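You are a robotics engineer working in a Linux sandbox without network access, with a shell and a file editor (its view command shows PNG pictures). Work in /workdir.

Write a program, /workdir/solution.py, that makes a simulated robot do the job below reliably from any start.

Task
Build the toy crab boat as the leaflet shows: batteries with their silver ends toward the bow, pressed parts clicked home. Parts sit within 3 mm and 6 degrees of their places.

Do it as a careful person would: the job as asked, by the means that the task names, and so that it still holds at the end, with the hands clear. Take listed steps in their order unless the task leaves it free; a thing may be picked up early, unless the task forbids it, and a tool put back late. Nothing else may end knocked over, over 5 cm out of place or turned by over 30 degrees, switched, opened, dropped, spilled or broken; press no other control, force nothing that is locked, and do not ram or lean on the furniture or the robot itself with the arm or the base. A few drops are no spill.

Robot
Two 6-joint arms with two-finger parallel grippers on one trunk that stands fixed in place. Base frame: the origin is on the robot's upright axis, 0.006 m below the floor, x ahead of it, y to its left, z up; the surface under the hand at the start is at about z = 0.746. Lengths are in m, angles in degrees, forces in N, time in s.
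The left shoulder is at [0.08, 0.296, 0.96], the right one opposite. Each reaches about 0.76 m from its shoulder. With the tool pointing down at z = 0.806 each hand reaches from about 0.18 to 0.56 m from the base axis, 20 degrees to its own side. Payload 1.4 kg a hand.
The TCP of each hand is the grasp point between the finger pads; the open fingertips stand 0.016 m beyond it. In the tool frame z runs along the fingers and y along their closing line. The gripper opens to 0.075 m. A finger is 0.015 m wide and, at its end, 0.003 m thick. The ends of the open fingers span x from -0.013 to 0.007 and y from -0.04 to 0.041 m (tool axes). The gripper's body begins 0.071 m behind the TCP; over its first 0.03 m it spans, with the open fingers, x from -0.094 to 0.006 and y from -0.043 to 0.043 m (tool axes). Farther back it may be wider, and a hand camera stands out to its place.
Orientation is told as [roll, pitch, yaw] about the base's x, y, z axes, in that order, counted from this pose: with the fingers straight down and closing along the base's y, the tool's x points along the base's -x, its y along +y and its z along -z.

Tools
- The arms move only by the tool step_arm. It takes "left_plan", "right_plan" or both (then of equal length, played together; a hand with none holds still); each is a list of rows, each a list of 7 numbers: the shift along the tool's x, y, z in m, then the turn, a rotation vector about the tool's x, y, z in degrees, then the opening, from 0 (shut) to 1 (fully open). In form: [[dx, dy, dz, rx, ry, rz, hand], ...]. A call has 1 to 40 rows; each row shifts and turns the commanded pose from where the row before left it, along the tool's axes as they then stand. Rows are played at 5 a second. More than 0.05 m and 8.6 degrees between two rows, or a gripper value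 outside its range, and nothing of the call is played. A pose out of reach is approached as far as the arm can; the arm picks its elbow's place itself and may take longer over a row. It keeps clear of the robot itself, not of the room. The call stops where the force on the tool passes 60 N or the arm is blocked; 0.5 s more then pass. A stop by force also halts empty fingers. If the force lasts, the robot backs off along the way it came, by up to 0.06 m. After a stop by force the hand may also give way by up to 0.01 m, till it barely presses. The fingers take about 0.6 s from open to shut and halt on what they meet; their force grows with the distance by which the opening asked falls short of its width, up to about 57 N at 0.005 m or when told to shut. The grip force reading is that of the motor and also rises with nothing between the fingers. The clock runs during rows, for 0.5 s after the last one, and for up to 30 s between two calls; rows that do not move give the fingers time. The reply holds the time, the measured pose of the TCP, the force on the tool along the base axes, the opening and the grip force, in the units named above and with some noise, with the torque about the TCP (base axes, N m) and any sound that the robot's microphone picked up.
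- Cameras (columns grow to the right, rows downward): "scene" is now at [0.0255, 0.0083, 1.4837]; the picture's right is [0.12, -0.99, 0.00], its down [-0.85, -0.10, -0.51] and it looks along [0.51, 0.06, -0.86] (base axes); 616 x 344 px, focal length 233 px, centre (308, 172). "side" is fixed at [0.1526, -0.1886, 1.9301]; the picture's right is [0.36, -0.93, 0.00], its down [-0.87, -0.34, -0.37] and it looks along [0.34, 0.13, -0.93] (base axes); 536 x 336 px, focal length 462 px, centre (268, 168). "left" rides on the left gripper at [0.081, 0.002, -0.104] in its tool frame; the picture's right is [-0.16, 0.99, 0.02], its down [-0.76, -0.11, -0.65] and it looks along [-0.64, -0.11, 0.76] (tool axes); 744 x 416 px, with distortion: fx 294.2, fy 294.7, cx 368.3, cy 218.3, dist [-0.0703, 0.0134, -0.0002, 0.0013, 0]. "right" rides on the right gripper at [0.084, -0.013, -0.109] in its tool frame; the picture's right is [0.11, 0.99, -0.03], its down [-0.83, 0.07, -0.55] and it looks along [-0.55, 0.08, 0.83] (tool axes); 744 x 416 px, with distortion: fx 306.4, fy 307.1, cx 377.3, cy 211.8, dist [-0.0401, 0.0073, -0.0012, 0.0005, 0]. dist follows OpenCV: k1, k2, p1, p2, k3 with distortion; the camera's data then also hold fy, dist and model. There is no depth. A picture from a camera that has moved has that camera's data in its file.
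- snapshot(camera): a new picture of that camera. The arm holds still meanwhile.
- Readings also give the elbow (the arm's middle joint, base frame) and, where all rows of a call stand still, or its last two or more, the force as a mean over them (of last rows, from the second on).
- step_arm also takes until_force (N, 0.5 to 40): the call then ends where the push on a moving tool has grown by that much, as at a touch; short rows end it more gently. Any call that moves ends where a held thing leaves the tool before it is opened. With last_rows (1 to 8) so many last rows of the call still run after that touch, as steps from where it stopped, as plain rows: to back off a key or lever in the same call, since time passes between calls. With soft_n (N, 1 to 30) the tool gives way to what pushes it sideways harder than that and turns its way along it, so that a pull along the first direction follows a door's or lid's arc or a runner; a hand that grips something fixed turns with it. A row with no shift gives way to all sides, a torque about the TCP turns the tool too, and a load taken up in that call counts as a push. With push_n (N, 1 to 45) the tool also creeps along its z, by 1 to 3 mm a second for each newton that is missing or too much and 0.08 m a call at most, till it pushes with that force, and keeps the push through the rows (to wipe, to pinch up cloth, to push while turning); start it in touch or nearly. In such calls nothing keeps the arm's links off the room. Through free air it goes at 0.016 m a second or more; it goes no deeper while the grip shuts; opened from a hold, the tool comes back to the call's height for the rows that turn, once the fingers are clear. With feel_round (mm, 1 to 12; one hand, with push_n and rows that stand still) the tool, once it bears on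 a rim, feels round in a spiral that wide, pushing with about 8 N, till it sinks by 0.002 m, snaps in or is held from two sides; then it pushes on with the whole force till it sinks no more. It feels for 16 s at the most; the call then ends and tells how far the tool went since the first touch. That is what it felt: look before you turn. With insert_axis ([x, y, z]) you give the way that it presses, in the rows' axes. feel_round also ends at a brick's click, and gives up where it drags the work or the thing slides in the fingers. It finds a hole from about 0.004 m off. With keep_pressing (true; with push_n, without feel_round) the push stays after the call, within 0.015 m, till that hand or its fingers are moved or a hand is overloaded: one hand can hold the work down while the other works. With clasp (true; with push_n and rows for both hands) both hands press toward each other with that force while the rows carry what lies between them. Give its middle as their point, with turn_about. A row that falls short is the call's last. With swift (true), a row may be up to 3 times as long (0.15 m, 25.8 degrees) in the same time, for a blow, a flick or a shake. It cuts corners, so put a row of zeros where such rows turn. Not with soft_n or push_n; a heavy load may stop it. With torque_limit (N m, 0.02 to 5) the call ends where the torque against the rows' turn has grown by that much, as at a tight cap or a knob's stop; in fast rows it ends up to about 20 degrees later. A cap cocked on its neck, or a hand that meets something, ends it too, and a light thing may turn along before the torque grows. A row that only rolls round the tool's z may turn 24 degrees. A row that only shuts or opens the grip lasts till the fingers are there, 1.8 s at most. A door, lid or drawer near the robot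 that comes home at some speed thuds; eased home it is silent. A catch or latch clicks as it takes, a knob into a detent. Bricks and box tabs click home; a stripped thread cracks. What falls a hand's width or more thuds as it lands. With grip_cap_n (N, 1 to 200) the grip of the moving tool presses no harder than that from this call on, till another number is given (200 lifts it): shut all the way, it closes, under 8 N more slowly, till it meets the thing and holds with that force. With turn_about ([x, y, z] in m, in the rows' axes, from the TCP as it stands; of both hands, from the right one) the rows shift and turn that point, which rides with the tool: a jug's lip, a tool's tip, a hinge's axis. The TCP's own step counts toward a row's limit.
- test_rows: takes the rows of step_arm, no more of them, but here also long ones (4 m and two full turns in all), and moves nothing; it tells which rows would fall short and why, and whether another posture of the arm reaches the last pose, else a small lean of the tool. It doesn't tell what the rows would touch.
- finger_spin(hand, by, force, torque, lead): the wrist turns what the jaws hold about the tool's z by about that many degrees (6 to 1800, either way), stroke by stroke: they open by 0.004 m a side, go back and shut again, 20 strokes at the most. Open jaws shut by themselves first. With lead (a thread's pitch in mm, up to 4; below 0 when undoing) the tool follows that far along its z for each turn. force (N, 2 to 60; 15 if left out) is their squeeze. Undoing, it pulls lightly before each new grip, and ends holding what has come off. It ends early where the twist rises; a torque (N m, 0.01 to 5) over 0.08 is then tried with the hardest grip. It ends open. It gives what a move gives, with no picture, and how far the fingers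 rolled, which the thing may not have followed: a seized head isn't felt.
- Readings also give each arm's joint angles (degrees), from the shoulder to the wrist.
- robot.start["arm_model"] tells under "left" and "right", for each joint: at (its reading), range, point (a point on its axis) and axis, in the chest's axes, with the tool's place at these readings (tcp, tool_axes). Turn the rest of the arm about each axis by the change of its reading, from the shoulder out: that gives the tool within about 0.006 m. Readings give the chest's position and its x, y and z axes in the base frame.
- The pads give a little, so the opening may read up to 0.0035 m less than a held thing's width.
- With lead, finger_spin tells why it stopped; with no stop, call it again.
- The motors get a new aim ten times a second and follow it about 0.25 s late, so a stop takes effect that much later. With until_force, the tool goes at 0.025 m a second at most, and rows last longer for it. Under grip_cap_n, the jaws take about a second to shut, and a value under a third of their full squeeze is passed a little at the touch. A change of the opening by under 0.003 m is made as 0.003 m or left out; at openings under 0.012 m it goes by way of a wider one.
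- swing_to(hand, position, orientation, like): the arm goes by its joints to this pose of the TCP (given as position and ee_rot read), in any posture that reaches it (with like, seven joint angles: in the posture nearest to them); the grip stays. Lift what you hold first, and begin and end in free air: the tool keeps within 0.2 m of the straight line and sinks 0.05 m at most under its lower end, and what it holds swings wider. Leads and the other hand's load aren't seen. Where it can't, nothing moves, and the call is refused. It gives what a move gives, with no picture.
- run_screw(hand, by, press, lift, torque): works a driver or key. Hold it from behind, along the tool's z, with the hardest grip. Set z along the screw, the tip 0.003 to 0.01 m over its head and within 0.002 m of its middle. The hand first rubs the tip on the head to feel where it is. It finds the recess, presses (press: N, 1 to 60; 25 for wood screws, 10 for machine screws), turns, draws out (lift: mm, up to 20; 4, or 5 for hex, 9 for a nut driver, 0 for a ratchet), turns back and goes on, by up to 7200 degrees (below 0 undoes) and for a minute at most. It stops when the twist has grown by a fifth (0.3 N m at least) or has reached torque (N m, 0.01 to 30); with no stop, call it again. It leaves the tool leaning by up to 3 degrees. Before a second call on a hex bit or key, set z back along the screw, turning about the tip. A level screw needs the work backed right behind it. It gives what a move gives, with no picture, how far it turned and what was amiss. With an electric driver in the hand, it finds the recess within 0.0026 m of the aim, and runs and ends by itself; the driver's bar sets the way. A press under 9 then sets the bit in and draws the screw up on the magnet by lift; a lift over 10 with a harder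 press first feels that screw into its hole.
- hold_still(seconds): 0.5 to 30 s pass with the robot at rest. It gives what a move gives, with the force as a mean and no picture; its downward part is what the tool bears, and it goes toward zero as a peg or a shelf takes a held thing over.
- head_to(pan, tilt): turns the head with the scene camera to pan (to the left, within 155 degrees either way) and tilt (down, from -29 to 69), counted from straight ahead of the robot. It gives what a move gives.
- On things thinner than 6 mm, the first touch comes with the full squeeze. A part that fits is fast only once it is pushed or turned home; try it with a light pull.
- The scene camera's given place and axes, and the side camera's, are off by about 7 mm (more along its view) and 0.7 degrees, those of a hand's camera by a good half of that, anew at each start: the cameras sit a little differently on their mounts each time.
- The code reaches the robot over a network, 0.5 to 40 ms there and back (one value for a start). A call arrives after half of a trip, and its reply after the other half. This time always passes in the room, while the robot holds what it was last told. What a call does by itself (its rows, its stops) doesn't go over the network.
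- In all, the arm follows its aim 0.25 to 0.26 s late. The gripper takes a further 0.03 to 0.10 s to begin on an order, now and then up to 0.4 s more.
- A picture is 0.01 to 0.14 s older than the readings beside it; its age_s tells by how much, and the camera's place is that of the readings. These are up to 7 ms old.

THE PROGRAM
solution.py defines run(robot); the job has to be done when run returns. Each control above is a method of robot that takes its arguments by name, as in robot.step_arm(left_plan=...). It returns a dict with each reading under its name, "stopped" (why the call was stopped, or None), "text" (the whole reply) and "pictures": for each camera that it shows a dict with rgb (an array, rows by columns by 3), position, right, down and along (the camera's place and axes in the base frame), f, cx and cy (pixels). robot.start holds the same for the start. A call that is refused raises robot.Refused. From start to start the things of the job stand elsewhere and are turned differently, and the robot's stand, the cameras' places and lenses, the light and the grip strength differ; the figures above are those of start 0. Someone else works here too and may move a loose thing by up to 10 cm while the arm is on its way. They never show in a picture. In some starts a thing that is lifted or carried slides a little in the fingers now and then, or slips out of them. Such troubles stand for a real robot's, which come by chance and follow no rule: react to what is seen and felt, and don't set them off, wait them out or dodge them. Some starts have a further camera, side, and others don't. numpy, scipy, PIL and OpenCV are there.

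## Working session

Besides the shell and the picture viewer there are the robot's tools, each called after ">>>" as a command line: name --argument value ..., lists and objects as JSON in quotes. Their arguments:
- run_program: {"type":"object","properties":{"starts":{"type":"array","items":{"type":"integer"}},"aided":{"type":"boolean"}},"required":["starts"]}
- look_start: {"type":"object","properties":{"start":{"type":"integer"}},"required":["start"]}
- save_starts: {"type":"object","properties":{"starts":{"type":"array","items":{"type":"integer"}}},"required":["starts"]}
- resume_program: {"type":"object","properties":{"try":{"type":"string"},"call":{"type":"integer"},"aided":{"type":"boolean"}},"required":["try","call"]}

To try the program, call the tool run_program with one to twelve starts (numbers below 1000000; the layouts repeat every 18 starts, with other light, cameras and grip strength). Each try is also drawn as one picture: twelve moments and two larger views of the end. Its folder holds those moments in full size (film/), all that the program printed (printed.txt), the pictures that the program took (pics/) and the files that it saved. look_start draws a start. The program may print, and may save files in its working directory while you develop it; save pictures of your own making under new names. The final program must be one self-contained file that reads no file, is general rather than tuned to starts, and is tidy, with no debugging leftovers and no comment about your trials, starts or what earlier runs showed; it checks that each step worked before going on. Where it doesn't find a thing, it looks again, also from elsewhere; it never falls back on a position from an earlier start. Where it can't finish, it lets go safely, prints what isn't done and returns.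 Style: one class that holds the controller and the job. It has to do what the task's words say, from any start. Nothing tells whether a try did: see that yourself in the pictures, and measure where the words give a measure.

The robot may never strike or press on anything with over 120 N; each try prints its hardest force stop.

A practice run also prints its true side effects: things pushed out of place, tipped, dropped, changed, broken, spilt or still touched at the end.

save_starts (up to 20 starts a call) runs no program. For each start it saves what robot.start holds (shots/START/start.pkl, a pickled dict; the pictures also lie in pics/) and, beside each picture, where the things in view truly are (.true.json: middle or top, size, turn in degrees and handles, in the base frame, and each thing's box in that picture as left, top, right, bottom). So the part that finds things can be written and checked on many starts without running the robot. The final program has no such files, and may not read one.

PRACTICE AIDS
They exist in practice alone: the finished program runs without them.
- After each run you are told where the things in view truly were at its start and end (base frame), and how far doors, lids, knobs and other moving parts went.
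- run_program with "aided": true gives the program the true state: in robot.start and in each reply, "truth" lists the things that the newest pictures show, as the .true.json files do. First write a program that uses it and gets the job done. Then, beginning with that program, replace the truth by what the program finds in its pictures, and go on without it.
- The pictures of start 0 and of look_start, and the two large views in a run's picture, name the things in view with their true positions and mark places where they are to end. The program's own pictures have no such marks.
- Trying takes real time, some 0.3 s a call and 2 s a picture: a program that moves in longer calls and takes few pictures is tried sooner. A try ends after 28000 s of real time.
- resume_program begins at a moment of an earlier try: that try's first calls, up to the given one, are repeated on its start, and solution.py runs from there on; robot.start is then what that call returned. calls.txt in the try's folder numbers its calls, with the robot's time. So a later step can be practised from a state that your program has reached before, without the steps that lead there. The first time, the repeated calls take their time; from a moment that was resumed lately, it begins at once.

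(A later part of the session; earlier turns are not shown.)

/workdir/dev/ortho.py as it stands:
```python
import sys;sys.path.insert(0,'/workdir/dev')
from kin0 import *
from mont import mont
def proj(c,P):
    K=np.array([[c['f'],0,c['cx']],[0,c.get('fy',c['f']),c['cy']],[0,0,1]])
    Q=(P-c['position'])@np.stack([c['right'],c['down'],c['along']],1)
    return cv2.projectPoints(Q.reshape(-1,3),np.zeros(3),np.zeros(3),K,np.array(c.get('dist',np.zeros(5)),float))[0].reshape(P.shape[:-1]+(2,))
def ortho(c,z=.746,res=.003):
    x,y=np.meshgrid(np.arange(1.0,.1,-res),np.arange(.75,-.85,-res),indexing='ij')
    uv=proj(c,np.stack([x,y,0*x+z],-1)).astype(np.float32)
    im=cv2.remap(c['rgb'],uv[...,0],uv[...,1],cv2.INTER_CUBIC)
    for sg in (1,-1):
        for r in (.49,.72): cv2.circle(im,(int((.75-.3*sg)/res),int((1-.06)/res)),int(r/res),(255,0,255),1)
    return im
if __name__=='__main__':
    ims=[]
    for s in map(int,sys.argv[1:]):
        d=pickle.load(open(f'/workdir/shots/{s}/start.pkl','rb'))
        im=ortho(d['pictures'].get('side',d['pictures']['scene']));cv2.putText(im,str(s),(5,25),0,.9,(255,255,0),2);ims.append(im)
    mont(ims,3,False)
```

```bash
cd /workdir/dev; cat kin0.py; cat sfm.py
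```

```text
import numpy as np, pickle, time, os, cv2
from scipy.spatial.transform import Rotation as Rot
np.set_printoptions(precision=4,suppress=True,linewidth=200)
DOWN = np.diag([-1.0, 1.0, -1.0])
def rpy(r, p, y): return Rot.from_euler('xyz', [r, p, y], degrees=True).as_matrix() @ DOWN
SG={'left':1,'right':-1}
def ik(h,p,R):
    """canonical joints (deg): yaw,q2,q3,q4,roll5,spin6 ; margin"""
    p=np.asarray(p,float);R=np.asarray(R)
    z=R[...,:,2];x=R[...,:,0]
    W=p-0.1663*z-0.044*x-np.array([0.06,0.3*SG[h],0.96])
    a=np.arctan2(W[...,1],W[...,0]);c,s=np.cos(a),np.sin(a)
    r=np.hypot(W[...,0],W[...,1])
    zr=z[...,0]*c+z[...,1]*s; zn=-z[...,0]*s+z[...,1]*c
    ph=np.arctan2(-zr,-z[...,2]); q5=np.arcsin(np.clip(zn,-1,1))
    r4=r+0.074*np.sin(ph)-0.02; z4=W[...,2]+0.074*np.cos(ph)
    D=np.hypot(r4,z4);L1=0.264;L2=np.hypot(.245,.06)
    e=np.arccos(np.clip((D*D-L1*L1-L2*L2)/(2*L1*L2),-1,1))
    q2=np.arctan2(r4,z4)-np.arctan2(L2*np.sin(e),L1+L2*np.cos(e))
    q3=e+np.arctan2(.06,.245)
    q4=ph-q2-q3+np.pi
    ax=np.stack([np.cos(ph)*c,np.cos(ph)*s,-np.sin(ph)],-1)
    ay=np.cross(-z,ax)
    q6=np.arctan2(-(x*ay).sum(-1),-(x*ax).sum(-1))
    q=np.degrees(np.stack([a,q2,q3,q4,q5,q6],-1))
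    ok=(D<L1+L2-0.006)&(abs(q[...,3])<85)&(abs(q[...,4])<80)&(abs(q[...,5])<114)&(q[...,1]<114)&(q[...,1]>-60)&(q[...,2]<165)
    return q,ok
def rx(a):c,s=np.cos(a),np.sin(a);return np.array([[1,0,0],[0,c,-s],[0,s,c]])
def ry(a):c,s=np.cos(a),np.sin(a);return np.array([[c,0,s],[0,1,0],[-s,0,c]])
def rz(a):c,s=np.cos(a),np.sin(a);return np.array([[c,-s,0],[s,c,0],[0,0,1]])
def fk(h,q):
    q=np.radians(q);p=np.array([0.06,0.3*SG[h],0.96]);R=rz(q[0]);p=p+R@[.02,0,0]
    R=R@ry(q[1]);p=p+R@[0,0,.264];R=R@ry(q[2]-np.pi/2);p=p+R@[.245,0,.06];R=R@ry(q[3]-np.pi/2);p=p+R@[0,0,-.074]
    R=R@rx(q[4])@rz(q[5]);p=p+R@[-.044,0,-.1663]
    return p,R@DOWN
def canon(h,j):
    s=SG[h];return np.array([-s*j[0],j[1],j[3],j[4],s*(j[5]-90),s*j[6]])
def ray(c,uv):
    K=np.array([[c['f'],0,c['cx']],[0,c.get('fy',c['f']),c['cy']],[0,0,1]])
    n=cv2.undistortPoints(np.array(uv,float).reshape(-1,1,2),K,np.array(c.get('dist',np.zeros(5)),float)).reshape(-1,2)
    return n[:,:1]*c['right']+n[:,1:]*c['down']+np.array(c['along'])
def onz(c,uv,z):
    d=ray(c,uv);return c['position']+d*((z-c['position'][2])/d[:,2:])
class X:
    def __init__(s, robot):
        s.r = robot; s.last = robot.start
        s.cmd = {h: s.pose(h) for h in SG}
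        s.log = [];s.cam={};s.g={h:1.0 for h in SG};s.verbose=False
        for h in SG:
            c=robot.start['pictures'][h];p,R=s.pose(h)
            s.cam[h]=(R.T@(c['position']-p),R.T@np.stack([c['right'],c['down'],c['along']],1))
    def pose(s, h):
        return np.array(s.last[h + '_position']), rpy(*s.last[h + '_ee_rot'])
    def play(s,h,poses,g=None,hold=0,**kw):
        if g is not None: s.g[h]=g
        g=s.g[h]
        p0,R0=s.cmd[h];rows=[]
        for p,R in poses:
            rows.append([*map(float,R0.T@(p-p0)),*map(float,np.degrees(Rot.from_matrix(R0.T@R).as_rotvec())),g]);p0,R0=p,R
        rows += [[0, 0, 0, 0, 0, 0, g]] * hold
        t = time.time()
        for i in range(0,len(rows),40):
            s.last = s.r.step_arm(**{h + '_plan': rows[i:i+40]}, **kw)
            for l in s.last['text'].split('\n'):
                if not l.startswith(('t:','left_','right_','chest','head pan')) and 'joints allow' not in l: print('  !',l)
        s.cmd[h] = (p, R)
        q, Q = s.pose(h)
        if s.verbose: print(h, 'n', len(rows), 'cmd', p.round(4), 'err', ((q - p) * 1000).round(1), np.degrees(Rot.from_matrix(Q @ R.T).as_rotvec()).round(1), 'dq',(canon(h,s.last[h+'_joint angles'])-ik(h,p,R)[0]).round(2),'F', s.last[h + '_contact_force'], s.last['stopped'], 't', s.last['t'], 'real %.1f' % (time.time() - t))
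    def move(s, h, p, R, g=None, step=0.04, hold=0, **kw):
        p0, R0 = s.cmd[h]; p = np.array(p, float)
        rv = Rot.from_matrix(R0.T @ R).as_rotvec()
        n = max(1, int(np.ceil(np.linalg.norm(p - p0) / step)), int(np.ceil(np.degrees(np.linalg.norm(rv)) / 8)))
        s.play(h,[(p0+(p-p0)*i/n,R0 @ Rot.from_rotvec(rv * i / n).as_matrix()) for i in range(1,n+1)],g,hold,**kw)
    def jmove(s,h,p,R,g=None,hold=2,**kw):
        q0=ik(h,*s.cmd[h])[0];q1,ok=ik(h,p,R)
        assert ok,(p,q1)
        for n in range(1,100):
            P=[fk(h,q0+(q1-q0)*i/n) for i in range(n+1)]
            if all(np.linalg.norm(a[0]-b[0])<.045 and Rot.from_matrix(a[1].T@b[1]).magnitude()<np.radians(8) for a,b in zip(P,P[1:])): break
        s.play(h,P[1:],g,hold,**kw)
    def snap(s, c, tag=''):
        r = s.r.snapshot(camera=c)
        s.log.append(dict(cam=c,tag=tag,pic=r['pictures'][c],truth=r.get('truth'),read={k: v for k, v in s.last.items() if k not in('pictures','truth')},cmd=dict(s.cmd)))
        return r
    def save(s):
        pickle.dump(s.log, open('log.pkl', 'wb'))
    def views(s,h,T,dists,clear,n=200000,seed=0,box=(-.6,.6,-.5,-.05)):
        """reachable tool poses that see T; clear(points)->bool"""
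        rng=np.random.default_rng(seed);pc,Rc=s.cam[h]
        R=Rot.random(n,random_state=seed).as_matrix()
        d=np.stack([rng.uniform(box[0],box[1],n),rng.uniform(box[2],box[3],n),np.ones(n)],1);d/=np.linalg.norm(d,axis=1)[:,None]
        dist=rng.uniform(*dists,n)
        v=np.einsum('nij,nj->ni',R,d@Rc.T)
        p=T-v*dist[:,None]-R@pc
        q,ok=ik(h,p,R)
        pts=np.array([[0,.045,.016],[0,-.045,.016],[-.095,.05,-.07],[-.095,-.05,-.07],[.11,.03,-.09],[.11,-.03,-.09],[-.044,0,-.2]])
        W=p[:,None]+np.einsum('nij,kj->nki',R,pts)
        ok&=clear(W).all(1)&(abs(q[:,4])<60)
        return p[ok],R[ok],v[ok],dist[ok],q[ok]
HP=np.array([[0,.045,.016],[0,-.045,.016],[-.095,.05,-.07],[-.095,-.05,-.07],[.11,.03,-.09],[.11,-.03,-.09],[-.044,0,-.2],[-.08,0,-.2],[0,0,-.07]])
def safe_go(x,h,p,R,clear):
    def okpath(a,b):
        q0,o0=ik(h,*a);q1,o1=ik(h,*b)
        if not o1: return False
        for t in np.linspace(0,1,25):
            pp,RR=fk(h,q0+(q1-q0)*t)
            if not clear(pp+HP@RR.T+[0,0,.008]).all(): return False
        return True
    a=x.cmd[h]
    if okpath(a,(p,R)): x.jmove(h,p,R);return True
    q0=ik(h,*a)[0];q1=ik(h,p,R)[0]
    for l in (8,16,24,32):
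        dq=np.array([0,-l,0,0,0,0]);W=[a,fk(h,q0+dq),fk(h,q1+dq),(p,R)]
        if all(okpath(u,v) for u,v in zip(W,W[1:])):
            for k,w in enumerate(W[1:]): x.jmove(h,*w,hold=2*(k==2))
            return True
    return False
def survey(x,h,T,k,dists,clear,tag,seed=0,vz=-.3):
    p,R,v,d,q=x.views(h,np.array(T),dists,clear,n=100000,seed=seed,box=(-.4,.4,-.45,-.1))
    m=(v[:,2]<vz)&(abs(q[:,4])<45);p,R,v,d,q=p[m],R[m],v[m],d[m],q[m]
    if not len(p): print('none',tag);return
    ch=[int(np.argmin(d+.3*v[:,2]))]
    while len(ch)<k:
        ch.append(int(np.argmax(np.min(np.linalg.norm(v[:,None]-v[ch],axis=2),1)-4*d)))
    for i in sorted(ch,key=lambda i:q[i,5]):
        if safe_go(x,h,p[i],R[i],clear): x.snap(h,tag)
        else: print('skip',tag)
def all_truth(r):
    return r['truth']
def safe_go(x,h,p,R,clear):
    def okpath(q0,q1):
        for t in np.linspace(0,1,20)[1:-1]:
            pp,RR=fk(h,q0+(q1-q0)*t)
            if not clear(pp+HP@RR.T+[0,0,.004]).all(): return False
        return True
    q0=ik(h,*x.cmd[h])[0];q1=ik(h,p,R)[0]
    if okpath(q0,q1): x.jmove(h,p,R,hold=3);return True
    rng=np.random.default_rng(0)
    for k in range(600):
        a=q0+[0,-1,0,0,0,0]*np.array(k/20)+rng.normal(size=6)*k/40;b=q1+[0,-1,0,0,0,0]*np.array(k/20)+rng.normal(size=6)*k/40
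        if min(a[2],b[2])>33 and ik(h,*fk(h,a))[1] and ik(h,*fk(h,b))[1] and okpath(q0,a) and okpath(b,q1) and okpath(a,b):
            x.jmove(h,*fk(h,a),hold=0);x.jmove(h,*fk(h,b),hold=0);x.jmove(h,p,R,hold=3)
            return True
    return False
import sys;sys.path.insert(0,'/workdir/dev')
from ortho import *
import scipy.sparse as sp, glob
def Kof(c): return np.array([[c['f'],0,c['cx']],[0,c.get('fy',c['f']),c['cy']],[0,0,1]])
def norm(c,uv): return cv2.undistortPointsIter(np.array(uv,float).reshape(-1,1,2),Kof(c),np.array(c.get('dist',np.zeros(5)),float),None,None,(3,30,1e-9)).reshape(-1,2)
def Rof(c):
    U,_,V=np.linalg.svd(np.stack([c['right'],c['down'],c['along']],1));return U@V
def tracks(L,off=0.0):
    masks={}
    for h in SG:
        S=np.array([l['pic']['rgb'].max(2) for l in L if l['cam']==h])
        if len(S): masks[h]=1-cv2.dilate((np.percentile(S,80,axis=0)<110).astype(np.uint8),np.ones((13,13)))
    sift=cv2.SIFT_create(1500,contrastThreshold=.02,enable_precise_upscale=True);F=[]
    for l in L:
        k,d=sift.detectAndCompute(l['pic']['rgb'],masks.get(l['cam']))
        d=np.sqrt(d/d.sum(1,keepdims=True));uv=np.array([a.pt for a in k])
        F.append((uv,d,norm(l['pic'],uv+off)))
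    par={}
    def find(a):
        while par.setdefault(a,a)!=a: par[a]=par[par[a]];a=par[a]
        return a
    for i in range(len(L)):
        for j in range(i):
            S=F[i][1]@F[j][1].T;b=S.argmax(1);s1=S[np.arange(len(b)),b];mut=S.argmax(0)[b]==np.arange(len(b));S[np.arange(len(b)),b]=0
            a=np.nonzero(mut&((1-s1)<.55*(1-S.max(1))))[0];b=b[a]
            if len(a)<15: continue
            E,m=cv2.findEssentialMat(F[i][2][a],F[j][2][b],np.eye(3),cv2.USAC_FAST,.999,1/300)
            if m is None or m.sum()<14: continue
            R1,R2,t=cv2.decomposeEssentialMat(E[:3]);R0=Rof(L[j]['pic']).T@Rof(L[i]['pic'])
            if min(Rot.from_matrix(R@R0.T).magnitude() for R in(R1,R2))>.25: continue
            for u,v in zip(a[m.ravel()>0],b[m.ravel()>0]): par[find((i,u))]=find((j,v))
    T={}
    for a in list(par): T.setdefault(find(a),[]).append(a)
    obs=[];n=0
    for t in T.values():
        if len(t)>=3 and len({a[0] for a in t})==len(t):
            obs+=[(i,n,*F[i][0][u]) for i,u in t];n+=1
    return np.array(obs)
def skew(v):
    S=np.zeros(v.shape[:-1]+(3,3));S[...,0,1]=-v[...,2];S[...,0,2]=v[...,1];S[...,1,2]=-v[...,0];return S-S.swapaxes(-1,-2)
def ba(L,obs,off=0.0,init=None):
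    ci=obs[:,0].astype(int);pi=obs[:,1].astype(int);xy=np.zeros((len(obs),2));nc=len(L);npt=pi.max()+1
    for i,l in enumerate(L):
        if (ci==i).any(): xy[ci==i]=norm(l['pic'],obs[ci==i,2:]+off)
    R0=np.array([Rof(l['pic']) for l in L]);C0=np.array([l['pic']['position'] for l in L]);R=R0.copy();C=C0.copy()
    if init: R,C=init[0].copy(),init[1].copy()
    def tri():
        d=np.einsum('nij,nj->ni',R[ci],np.c_[xy,np.ones(len(xy))]);d/=np.linalg.norm(d,axis=1)[:,None]
        M=np.eye(3)-d[:,:,None]*d[:,None];A=np.zeros((npt,3,3));b=np.zeros((npt,3));e=1e-5
        np.add.at(A,pi,M+e*np.eye(3));np.add.at(b,pi,np.einsum('nij,nj->ni',M,C[ci])+e*(C[ci]+d))
        X=np.linalg.solve(A,b[...,None])[...,0]
        bad=((X[pi]-C[ci])*d).sum(1)<.04;X[pi[bad]]=(C[ci]+d*1.5)[bad]
        return X
    for it,sc in enumerate(([30]*6+[10]*6+[3]*6 if not init else [])+[1]*6+[.5]*12):
        if it%6==0 and sc>.5: X=tri()
        Q=np.einsum('nji,nj->ni',R[ci],X[pi]-C[ci]);z=np.maximum(Q[:,2],.02);r=(Q[:,:2]/z[:,None]-xy)*300
        e=np.linalg.norm(r,axis=1);w=np.sqrt(1/(1+(e/sc)**2))*(Q[:,2]>.02)/sc
        D=np.zeros((len(r),2,3));D[:,0,0]=D[:,1,1]=1/z;D[:,:,2]=-Q[:,:2]/z[:,None]**2;D=300*w[:,None,None]*D@R[ci].swapaxes(1,2)
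        Jc=np.concatenate([-D,D@skew(X[pi]-C[ci])],2);r=r*w[:,None]
        A=sp.bsr_matrix((Jc,ci,np.arange(len(r)+1)),shape=(2*len(r),6*nc));B=sp.bsr_matrix((D,pi,np.arange(len(r)+1)),shape=(2*len(r),3*npt))
        V=np.zeros((npt,3,3));np.add.at(V,pi,D.swapaxes(1,2)@D);Vi=sp.bsr_matrix((np.linalg.inv(V+np.eye(3)*(3 if sc<3 else .3)),np.arange(npt),np.arange(npt+1)))
        W=A.T@B;Y=W@Vi;pw=np.tile([1/.02]*3+[1/.07]*3,nc)**2
        dp=np.c_[C-C0,Rot.from_matrix(R@R0.swapaxes(1,2)).as_rotvec()].ravel()
        S=(A.T@A-Y@W.T).toarray()+np.diag(pw);gb=B.T@r.ravel()
        dc=-np.linalg.solve(S,A.T@r.ravel()-Y@gb+pw*dp);X=X-(Vi@(gb+W.T@dc)).reshape(-1,3);dc=dc.reshape(-1,6)
        C=C+dc[:,:3];R=Rot.from_rotvec(dc[:,3:]).as_matrix()@R
    print('obs',len(e),'median',np.median(e),'inl',(e<1).mean())
    return R,C,X,np.bincount(ci[e<1],minlength=nc),e
if __name__=='__main__':
    f=glob.glob(f'/workdir/runs/{sys.argv[1]}*')[0]
    L=pickle.load(open(f+'/log.pkl','rb'))
    obs=tracks(L);R,C,X,n,e=ba(L,obs);print(n)
    for off in(-.5,.5): ba(L,obs,off,(R,C))
    pickle.dump((obs,R,C,X,n,e),open(f+'/sfm.pkl','wb'))
```

```bash
cd /workdir/dev; cat errfit.py; cat meas.py; cat mont.py lv.py zoom.py ortho.py
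```

```text
import sys;sys.path.insert(0,'/workdir/dev')
from sfm import *
from scipy.optimize import least_squares
f=glob.glob(f'/workdir/runs/{sys.argv[1]}*')[0]
L=pickle.load(open(f+'/log.pkl','rb'));obs,R,C,X,n,e=pickle.load(open(f+'/sfm.pkl','rb'))
I=[i for i,l in enumerate(L) if l['cam'] in SG and n[i]>120 and i<97]
def frames(h,q):
    q=np.radians(q);p=np.array([0.06,0.3*SG[h],0.96]);O=[p];A=[np.array([0,0,1.])];R=rz(q[0]);p=p+R@[.02,0,0];O+=[p];A+=[R[:,1]]*3
    R=R@ry(q[1]);p=p+R@[0,0,.264];O+=[p];R=R@ry(q[2]-np.pi/2);p=p+R@[.245,0,.06];O+=[p];R=R@ry(q[3]-np.pi/2);p=p+R@[0,0,-.074];O+=[p,p];A+=[R[:,0]]
    R=R@rx(q[4])@rz(q[5]);A+=[R[:,2]];g=p+R@[0,0,-.07]
    M=[(1.4,(O[1]+O[2])/2,1),(1.,(O[2]+O[3])/2,2),(.45,(O[3]+O[4])/2,3),(.4,O[4],4),(.6,g,5)]
    return np.array([sum(np.cross(c-O[j],[0,0,-9.8*m])@A[j] for m,c,k in M if k>=j) for j in range(6)])
D=[]
for i in I:
    l=L[i];h=l['cam'];r=l['read'];p=np.array(r[h+'_position']);Rt=rpy(*r[h+'_ee_rot']);q=canon(h,r[h+'_joint angles']);p,Rt=fk(h,q)
    D.append((h,q,frames(h,q),ik(h,*l['cmd'][h])[0]-q,Rt.T@(l['pic']['position']-p),Rt.T@Rof(l['pic']),C[i],R[i]))
def model(feats):
    nf=len(feats);N=6+6*nf
    def res(x,raw=False):
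        G=Rot.from_rotvec(x[:3]).as_matrix();out=[]
        for h,q,tau,dq,pc,Rc,Ct,Rt in D:
            y=x[7+N*(h=='right'):][:N];F=dict(one=np.ones(6),tau=tau,sg=np.tanh(tau/.05),dq=np.tanh(dq/.3),lin=(q-[0,40,80,45,0,0])/57.3,s=np.sin(np.radians(q)),c=np.cos(np.radians(q)),s2=np.sin(2*np.radians(q)),c2=np.cos(2*np.radians(q)))
            p,Q=fk(h,q+sum(y[6+6*k:12+6*k]*F[a] for k,a in enumerate(feats)))
            Cm=p+Q@(pc+y[:3]/1e3);Rm=Q@Rot.from_rotvec(np.radians(y[3:6])).as_matrix()@Rc
            out.append(np.r_[(G@(Ct-[.4,0,.9])*(1+x[6])+[.4,0,.9]+x[3:6]-Cm)*1e3,np.degrees(Rot.from_matrix(G@Rt@Rm.T).as_rotvec())*5])
        if raw: return np.array(out)
        return np.r_[np.ravel(out),x[7:]*np.tile([.1]*3+[1]*3+[.2]*6*nf,2)]
    s=least_squares(res,np.zeros(7+2*N),loss='soft_l1',max_nfev=15);r=res(s.x,True)
    print(feats,'rms mm',np.sqrt((r[:,:3]**2).mean(0)).round(2),'deg',np.sqrt((r[:,3:]**2).mean(0)).round(2)/5,'med',np.median(abs(r),0).round(2));print(s.x[:7]);print(s.x[7:].reshape(2,-1,6).swapaxes(0,1).reshape(-1,12).round(2))
    return s.x,r
x,r=model(['one','tau','dq'])
G=Rot.from_rotvec(x[:3]).as_matrix();out=[]
for i,l in enumerate(L):
    c=dict(l['pic']);h=l['cam'];Rn=G@R[i];Cn=G@(C[i]-[.4,0,.9])*(1+x[6])+[.4,0,.9]+x[3:6]
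    if h in SG:
        rd=l['read'];q=canon(h,rd[h+'_joint angles']);p,Rt=fk(h,q);pc,Rc=Rt.T@(c['position']-p),Rt.T@Rof(c);y=x[7+24*(h=='right'):][:24]
        p,Q=fk(h,q+y[6:12]+y[12:18]*frames(h,q)+y[18:]*np.tanh((ik(h,*l['cmd'][h])[0]-q)/.3))
        Cm=p+Q@(pc+y[:3]/1e3);Rm=Q@Rot.from_rotvec(np.radians(y[3:6])).as_matrix()@Rc
        if n[i]<50 or np.linalg.norm(Cm-Cn)>.002: Cn,Rn=Cm,Rm;print(i,end=' ')
    c['tools']={}
    for g in SG:
        q=canon(g,l['read'][g+'_joint angles']);y=x[7+24*(g=='right'):][:24]
        c['tools'][g]=fk(g,q+y[6:12]+y[12:18]*frames(g,q)+y[18:]*np.tanh((ik(g,*l['cmd'][g])[0]-q)/.3))+(l['read'][g+'_opening'],)
    c.update(position=Cn,right=Rn[:,0],down=Rn[:,1],along=Rn[:,2],tag=l['tag'],cam=h,truth=l['truth']);out.append(c)
pickle.dump(out,open(f+'/cams.pkl','wb'))
import sys;sys.path.insert(0,'/workdir/dev')
from zoom import *
Cs=pickle.load(open('/workdir/runs/008_start9/cams.pkl','rb'))
def tri(obs):
    A=np.zeros((3,3));b=np.zeros(3)
    for i,u,v in obs:
        d=ray(Cs[i],[[743-u,415-v]])[0];d/=np.linalg.norm(d);M=np.eye(3)-np.outer(d,d);A+=M;b+=M@Cs[i]['position']
    return np.linalg.solve(A,b)
def plane(T,s,xs,ys,z,res,ids=None,axes=(0,1,2),k=5,minc=.6):
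    y,x=np.meshgrid(np.arange(ys[1],ys[0],-res),np.arange(xs[0],xs[1],res),indexing='ij')
    Q=np.zeros(x.shape+(3,));Q[...,axes[0]]=x;Q[...,axes[1]]=y;Q[...,axes[2]]=z
    P=Q*s/1000@T[:3,:3].T+T[:3,3];S=[];W=[]
    for i in ids or range(2,95):
        c=Cs[i];D=P-c['position'];d=np.linalg.norm(D,axis=-1);co=abs(D@T[:3,axes[2]])/d;zc=D@c['along']
        if ids is None and ((co>minc)&(zc/d>.6)).mean()<.05: continue
        uv=proj(c,P).astype(np.float32);m=cv2.remap(MASK[c['cam']],uv[...,0],uv[...,1],0)*(zc/d>.5)
        S.append(cv2.remap(c['rgb'],uv[...,0],uv[...,1],cv2.INTER_CUBIC));W.append(m*(co**2/zc.clip(.01))**k+1e-9)
    W=np.array(W)[...,None];im=((np.array(S)*W).sum(0)/W.sum(0)).astype(np.uint8)
    for a in range(-300,300,10):
        u=int(round((a-xs[0])/res));v=int(round((ys[1]-a)/res))
        cv2.line(im,(u,0),(u,6),(0,255,255));cv2.line(im,(0,v),(6,v),(0,255,255))
        if a%20==0: cv2.putText(im,str(a),(u-10,18),0,.4,(0,255,255));cv2.putText(im,str(a),(8,v+4),0,.4,(0,255,255))
        for b in range(-300,300,10): cv2.circle(im,(u,int(round((ys[1]-b)/res))),1,(0,255,255),-1)
    return im
MASK={h:1-cv2.dilate((np.percentile(np.array([c['rgb'].max(2) for c in Cs[:95] if c['cam']==h]),80,axis=0)<110).astype(np.uint8),np.ones((9,9))) for h in SG}
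def frame(p,yaw):
    T=np.eye(4);T[:3,:3]=rz(yaw);T[:3,3]=p;return T
import warnings;warnings.simplefilter('ignore')
from PIL import Image
TH=frame([.5258,-.0481,.748],np.arctan2(-.9985,-.0553));TD=frame([.342,-.014,.748],np.radians(-94));S9=1.027
TH[:3,3]+=TH[:3,0]*.01*S9;TD[:3,3]+=TD[:3,1]*.0013
def best(P,k=2,el=(.0,.75)):
    r=[]
    for i in range(2,95):
        c=Cs[i];D=P-c['position'];d=np.linalg.norm(D)
        if D@c['along']<.6*d or not el[0]<-D[2]/d<el[1]: continue
        u,v=proj(c,P)
        if 25<u<720 and 25<v<390 and MASK[c['cam']][int(v)-20:int(v)+20,int(u)-20:int(u)+20].all(): r.append(((D@c['along'])**2/d,i))
    return [i for _,i in sorted(r)[:k]]
import sys
from PIL import Image
def mont(files,cols=2,rot=True,scale=1,out='dev/v.png',crop=None):
    ims=[Image.open(f).convert('RGB') if isinstance(f,str) else Image.fromarray(f) for f in files]
    if rot: ims=[m.rotate(180) for m in ims]
    if crop: ims=[m.crop(crop) for m in ims]
    ims=[m.resize((int(m.width*scale),int(m.height*scale)),Image.BICUBIC) for m in ims]
    w=max(m.width for m in ims);h=max(m.height for m in ims)
    W=Image.new('RGB',(w*cols,h*((len(ims)+cols-1)//cols)))
    for i,m in enumerate(ims): W.paste(m,((i%cols)*w,(i//cols)*h))
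    W.save(out)
if __name__=='__main__':
    import argparse
    a=argparse.ArgumentParser();a.add_argument('f',nargs='+');a.add_argument('-c',type=int,default=2);a.add_argument('-r',action='store_true');a.add_argument('-s',type=float,default=1);a.add_argument('-o',default='/workdir/dev/v.png');a.add_argument('-k',default=None)
    a=a.parse_args();mont(a.f,a.c,a.r,a.s,a.o,tuple(map(int,a.k.split(','))) if a.k else None)
import sys;sys.path.insert(0,'/workdir/dev')
from ortho import *
import glob
L=pickle.load(open(glob.glob(f'/workdir/runs/{sys.argv[1]}*/log.pkl')[0],'rb'))
if len(sys.argv)==2: print([(i,l['cam'][0],l['tag']) for i,l in enumerate(L)])
else:
    ims=[]
    for i in map(int,sys.argv[2:]):
        m=L[i]['pic']['rgb'][::-1,::-1].copy();cv2.putText(m,str(i),(5,25),0,.8,(255,255,0),2);ims.append(m)
    mont(ims,2,False)
import sys;sys.path.insert(0,'/workdir/dev')
from sfm import *
def virt(c,T,size,n):
    T=np.array(T);a=T-c['position'];d=np.linalg.norm(a);a/=d;r=np.cross(a,[0,0,1]);r/=np.linalg.norm(r);dn=np.cross(a,r)
    w,hh=(n,n) if np.isscalar(n) else n
    v=dict(position=c['position'],right=r,down=dn,along=a,f=w*d/size,cx=w/2,cy=hh/2)
    y,x=np.mgrid[:hh,:w];P=v['position']+a+r*((x-w/2)/v['f'])[...,None]+dn*((y-hh/2)/v['f'])[...,None]
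    uv=proj(c,P).astype(np.float32);v['rgb']=cv2.remap(c['rgb'],uv[...,0],uv[...,1],cv2.INTER_CUBIC);return v
if __name__=='__main__':
    Cs=pickle.load(open('/workdir/runs/008_start9/cams.pkl','rb'));tr=Cs[1]['truth']+[dict(name='green',centre=[.372,-.36,.755],size=[.03]*3)]
    ims=[]
    for i in map(int,sys.argv[1:]):
        c=Cs[i];t=min([t for t in tr if t['name']==c['tag']],key=lambda t:np.linalg.norm(proj(c,np.array(t['centre']))-[372,130]))
        v=virt(c,t['centre'],max(t['size'])*1.5,260);cv2.putText(v['rgb'],str(i),(5,25),0,.8,(255,255,0),2);ims.append(v['rgb'])
    mont(ims,6,False)
import sys;sys.path.insert(0,'/workdir/dev')
from kin0 import *
from mont import mont
def proj(c,P):
    K=np.array([[c['f'],0,c['cx']],[0,c.get('fy',c['f']),c['cy']],[0,0,1]])
    Q=(P-c['position'])@np.stack([c['right'],c['down'],c['along']],1)
    return cv2.projectPoints(Q.reshape(-1,3),np.zeros(3),np.zeros(3),K,np.array(c.get('dist',np.zeros(5)),float))[0].reshape(P.shape[:-1]+(2,))
def ortho(c,z=.746,res=.003):
    x,y=np.meshgrid(np.arange(1.0,.1,-res),np.arange(.75,-.85,-res),indexing='ij')
    uv=proj(c,np.stack([x,y,0*x+z],-1)).astype(np.float32)
    im=cv2.remap(c['rgb'],uv[...,0],uv[...,1],cv2.INTER_CUBIC)
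    for sg in (1,-1):
        for r in (.49,.72): cv2.circle(im,(int((.75-.3*sg)/res),int((1-.06)/res)),int(r/res),(255,0,255),1)
    return im
if __name__=='__main__':
    ims=[]
    for s in map(int,sys.argv[1:]):
        d=pickle.load(open(f'/workdir/shots/{s}/start.pkl','rb'))
        im=ortho(d['pictures'].get('side',d['pictures']['scene']));cv2.putText(im,str(s),(5,25),0,.9,(255,255,0),2);ims.append(im)
    mont(ims,3,False)
```

View /workdir/dev/leaflet.png

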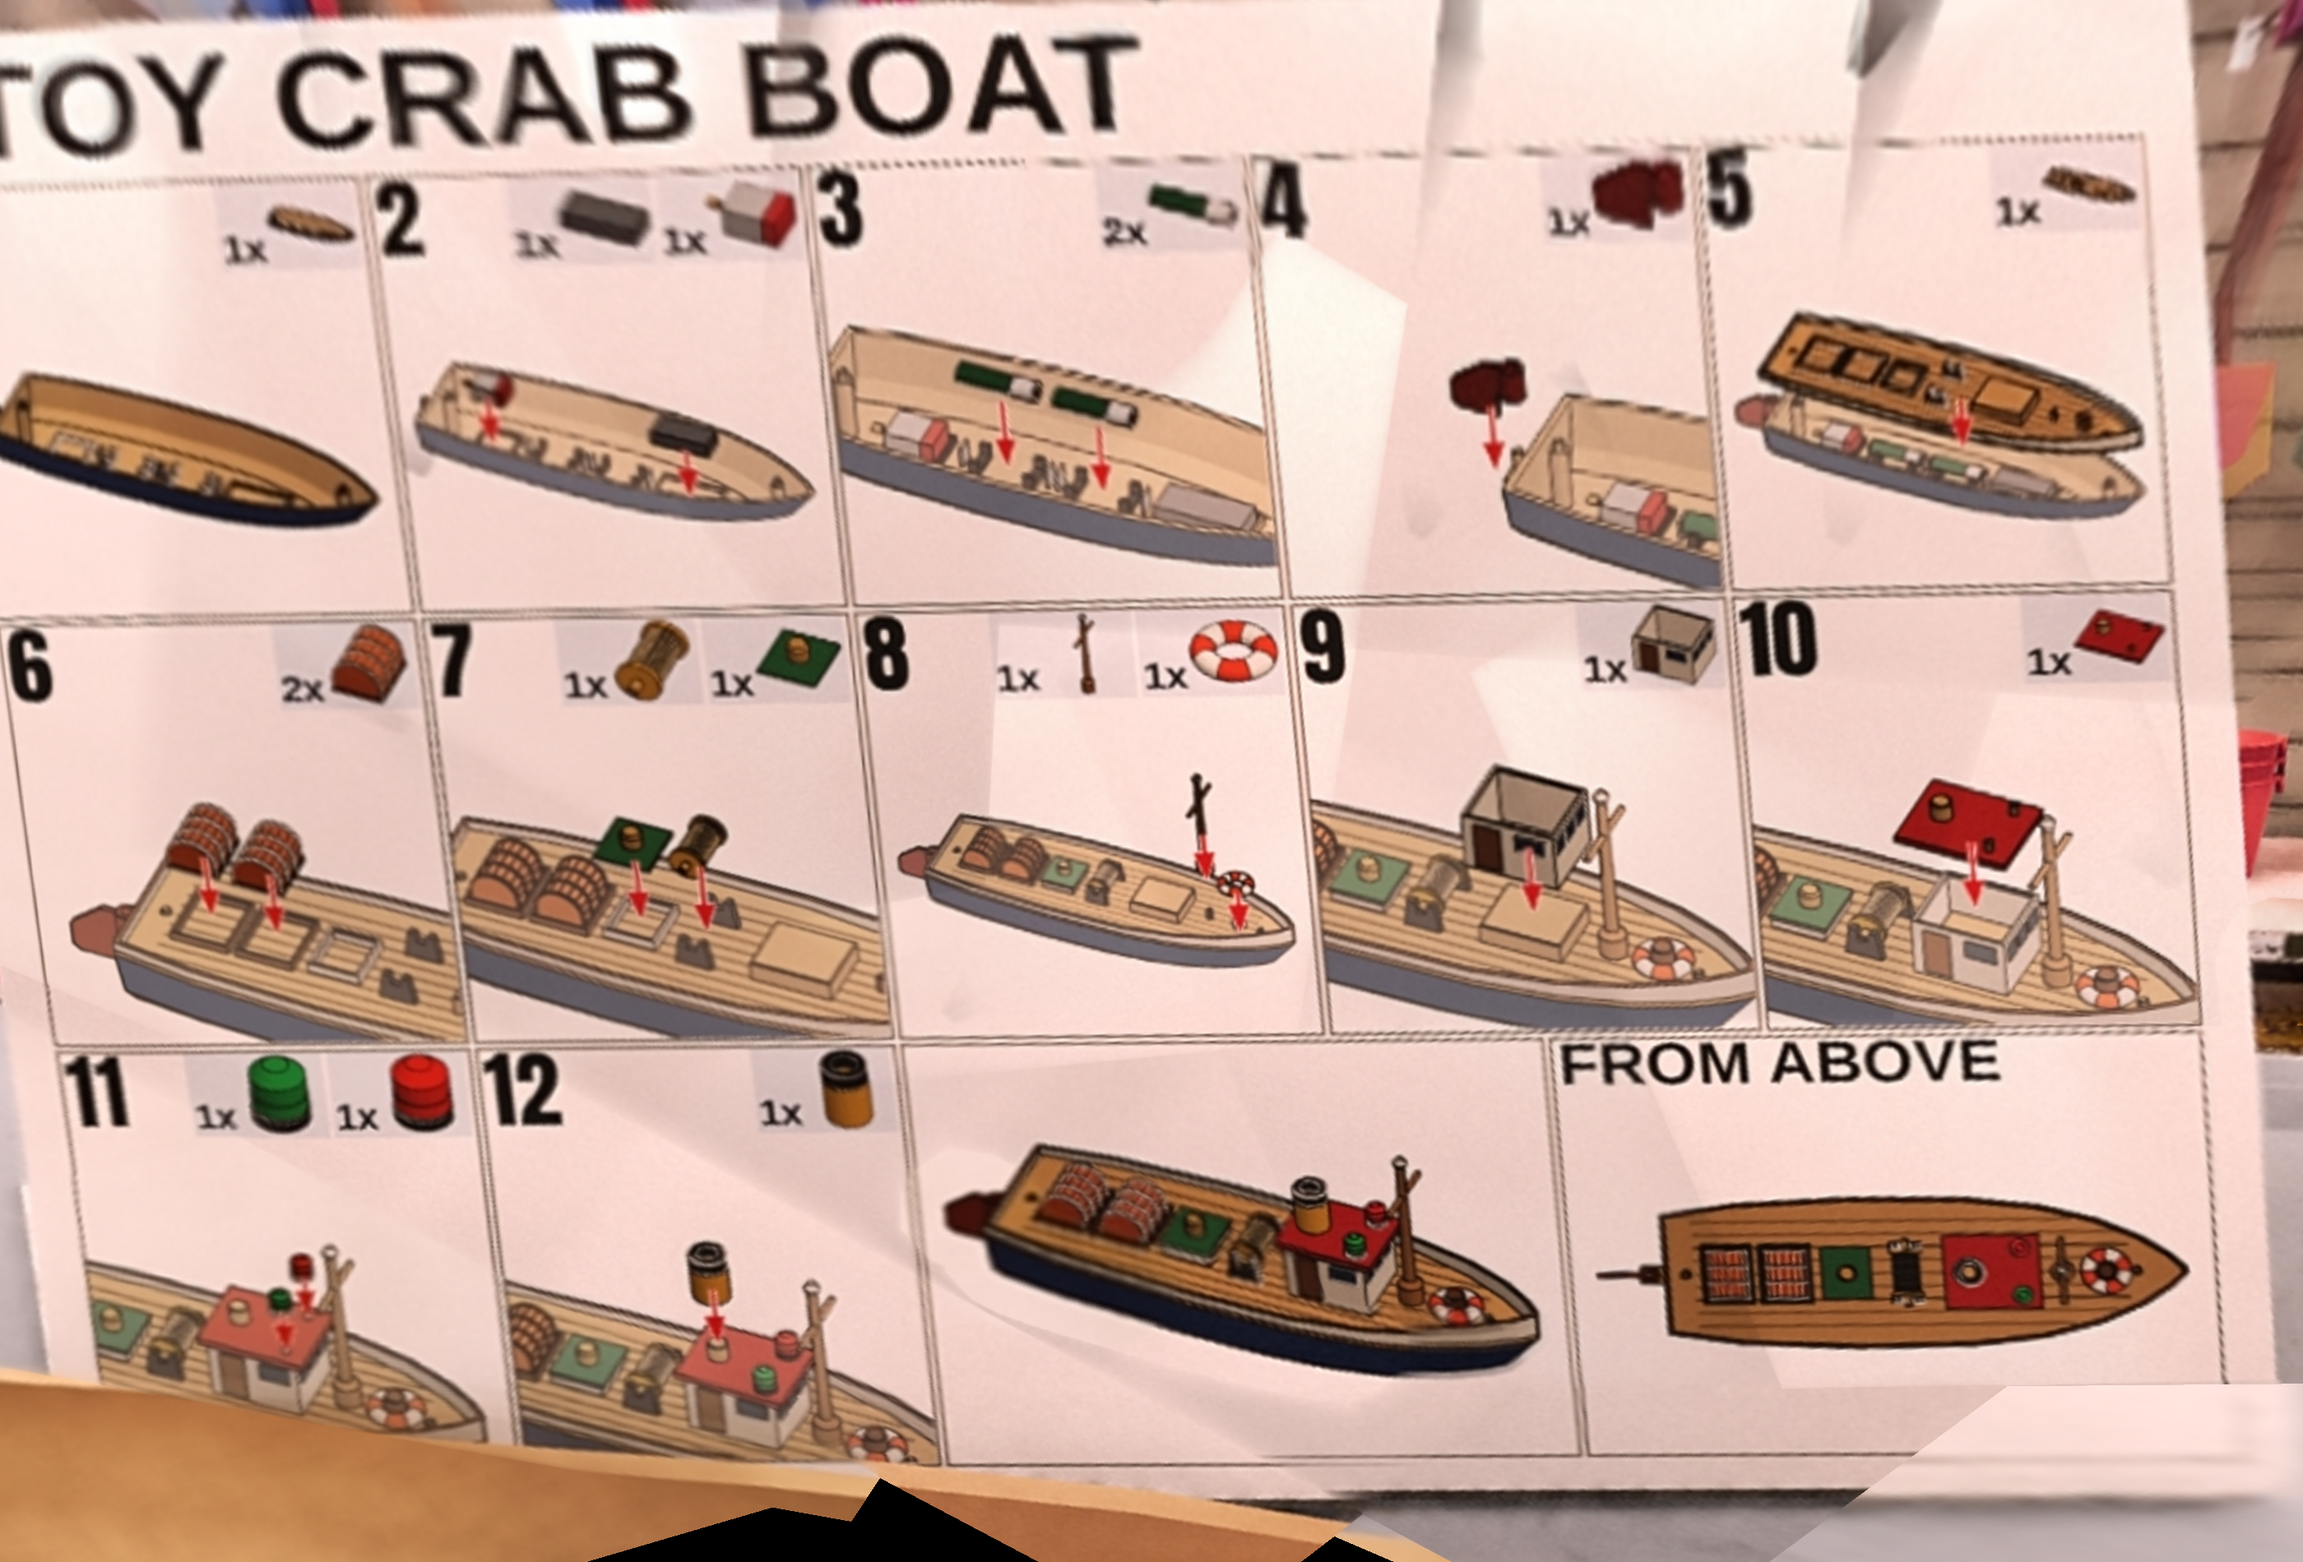

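```bash
cd /workdir; python3 dev/mont.py start0/pics/000_scene.png start0/pics/000_side.png start0/pics/000_left.png start0/pics/000_right.png; python3 dev/lv.py 008; cat solution.py | head -50; ls runs/008_start9 runs/011_start0
```

```text
[(0, 's', ''), (1, 's', ''), (2, 'l', 'hull'), (3, 'l', 'hull'), (4, 'l', 'hull'), (5, 'l', 'hull'), (6, 'l', 'hull'), (7, 'l', 'hull'), (8, 'l', 'hull'), (9, 'l', 'hull'), (10, 'l', 'hull'), (11, 'l', 'hull'), (12, 'l', 'hull'), (13, 'l', 'hull'), (14, 'l', 'deck'), (15, 'l', 'deck'), (16, 'l', 'deck'), (17, 'l', 'deck'), (18, 'l', 'deck'), (19, 'l', 'deck'), (20, 'l', 'deck'), (21, 'l', 'deck'), (22, 'l', 'rack'), (23, 'l', 'rack'), (24, 'l', 'rack'), (25, 'l', 'rack'), (26, 'l', 'ballast bar'), (27, 'l', 'ballast bar'), (28, 'l', 'ballast bar'), (29, 'l', 'toy creel'), (30, 'l', 'toy creel'), (31, 'l', 'toy creel'), (32, 'l', 'toy creel'), (33, 'l', 'toy creel'), (34, 'l', 'toy creel'), (35, 'l', 'fish hatch'), (36, 'l', 'fish hatch'), (37, 'l', 'fish hatch'), (38, 'l', 'winch drum'), (39, 'l', 'winch drum'), (40, 'l', 'winch drum'), (41, 'l', 'boat mast'), (42, 'l', 'boat mast'), (43, 'l', 'boat mast'), (44, 'l', 'boat rudder'), (45, 'l', 'boat rudder'), (46, 'l', 'boat rudder'), (47, 'l', 'battery'), (48, 'l', 'battery'), (49, 'l', 'battery'), (50, 'l', 'battery'), (51, 'l', 'battery'), (52, 'l', 'battery'), (53, 'r', 'hull'), (54, 'r', 'hull'), (55, 'r', 'hull'), (56, 'r', 'hull'), (57, 'r', 'hull'), (58, 'r', 'hull'), (59, 'r', 'hull'), (60, 'r', 'hull'), (61, 'r', 'hull'), (62, 'r', 'hull'), (63, 'r', 'hull'), (64, 'r', 'hull'), (65, 'r', 'hull'), (66, 'r', 'hull'), (67, 'r', 'hull'), (68, 'r', 'hull'), (69, 'r', 'deck'), (70, 'r', 'deck'), (71, 'r', 'deck'), (72, 'r', 'deck'), (73, 'r', 'deck'), (74, 'r', 'deck'), (75, 'r',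 'deck'), (76, 'r', 'deck'), (77, 'r', 'wheelhouse'), (78, 'r', 'wheelhouse'), (79, 'r', 'wheelhouse'), (80, 'r', 'smoke stack'), (81, 'r', 'smoke stack'), (82, 'r', 'smoke stack'), (83, 'r', 'life ring'), (84, 'r', 'life ring'), (85, 'r', 'life ring'), (86, 'r', 'cabin roof'), (87, 'r', 'cabin roof'), (88, 'r', 'cabin roof'), (89, 'r', 'red side light'), (90, 'r', 'red side light'), (91, 'r', 'red side light'), (92, 'r', 'green'), (93, 'r', 'green'), (94, 'r', 'green'), (95, 'l', 'grip'), (96, 'r', 'own'), (97, 'l', 'grip'), (98, 'r', 'own'), (99, 'l', 'grip'), (100, 'r', 'own'), (101, 'l', 'grip'), (102, 'r', 'own'), (103, 'l', 'grip'), (104, 'r', 'own'), (105, 'l', 'grip'), (106, 'r', 'own'), (107, 'l', 'grip'), (108, 'r', 'own'), (109, 'l', 'grip'), (110, 'r', 'own')]
import sys;sys.path.insert(0,'/workdir/dev')
from kin0 import *
def run(robot):
    t0=time.time()
    x = X(robot);h='right'
    x.last=robot.swing_to(hand=h,position=[.58,-.52,.88],orientation=[0,-33,-20]);x.cmd[h]=(np.array([.58,-.52,.88]),rpy(0,-33,-20))
    q0=ik(h,*x.cmd[h])[0];out=[];cur=[0]
    def go(ds,hold=0):
        ds=list(ds)
        if abs(ds[0]-cur[0])>3.3: ds=[(ds[0]+cur[0])/2]+ds
        cur[0]=ds[-1]
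        x.play(h,[fk(h,q0+d*np.array([1,1,-1,1,1,1])) for d in ds],hold=hold,swift=len(ds)>5);r=x.last
        out.append((ds,r['t'],r[h+'_position'],r[h+'_ee_rot'],r[h+'_joint angles'],r[h+'_elbow'],r[h+'_contact_force'],r[h+'_torque']))
    go([-3,-3],3)
    for d in list(np.arange(-1.5,2,.25))+list(np.arange(.5,-3,-.25)): go([d])
    for d in (3,-3): go([d]);go([d]);go([d])
    for k in range(2):
        for a in (0,.2,.5,.3):
            go([a+s*(-1)**i for i,s in enumerate([2,1.8,1.6,1.4,1.2,1,.8,.6,.4]) for _ in range(k+1)]+[a])
    pickle.dump((q0,out),open('log.pkl','wb'))
    print(t0%1000,time.time()%1000,x.last['t'],os.getloadavg())
runs/008_start9:
calls.txt
cams.pkl
film
film.png
log.pkl
pics
printed.txt
sfm.pkl
solution.py

runs/011_start0:
calls.txt
film
film.png
log.pkl
pics
printed.txt
solution.py
```

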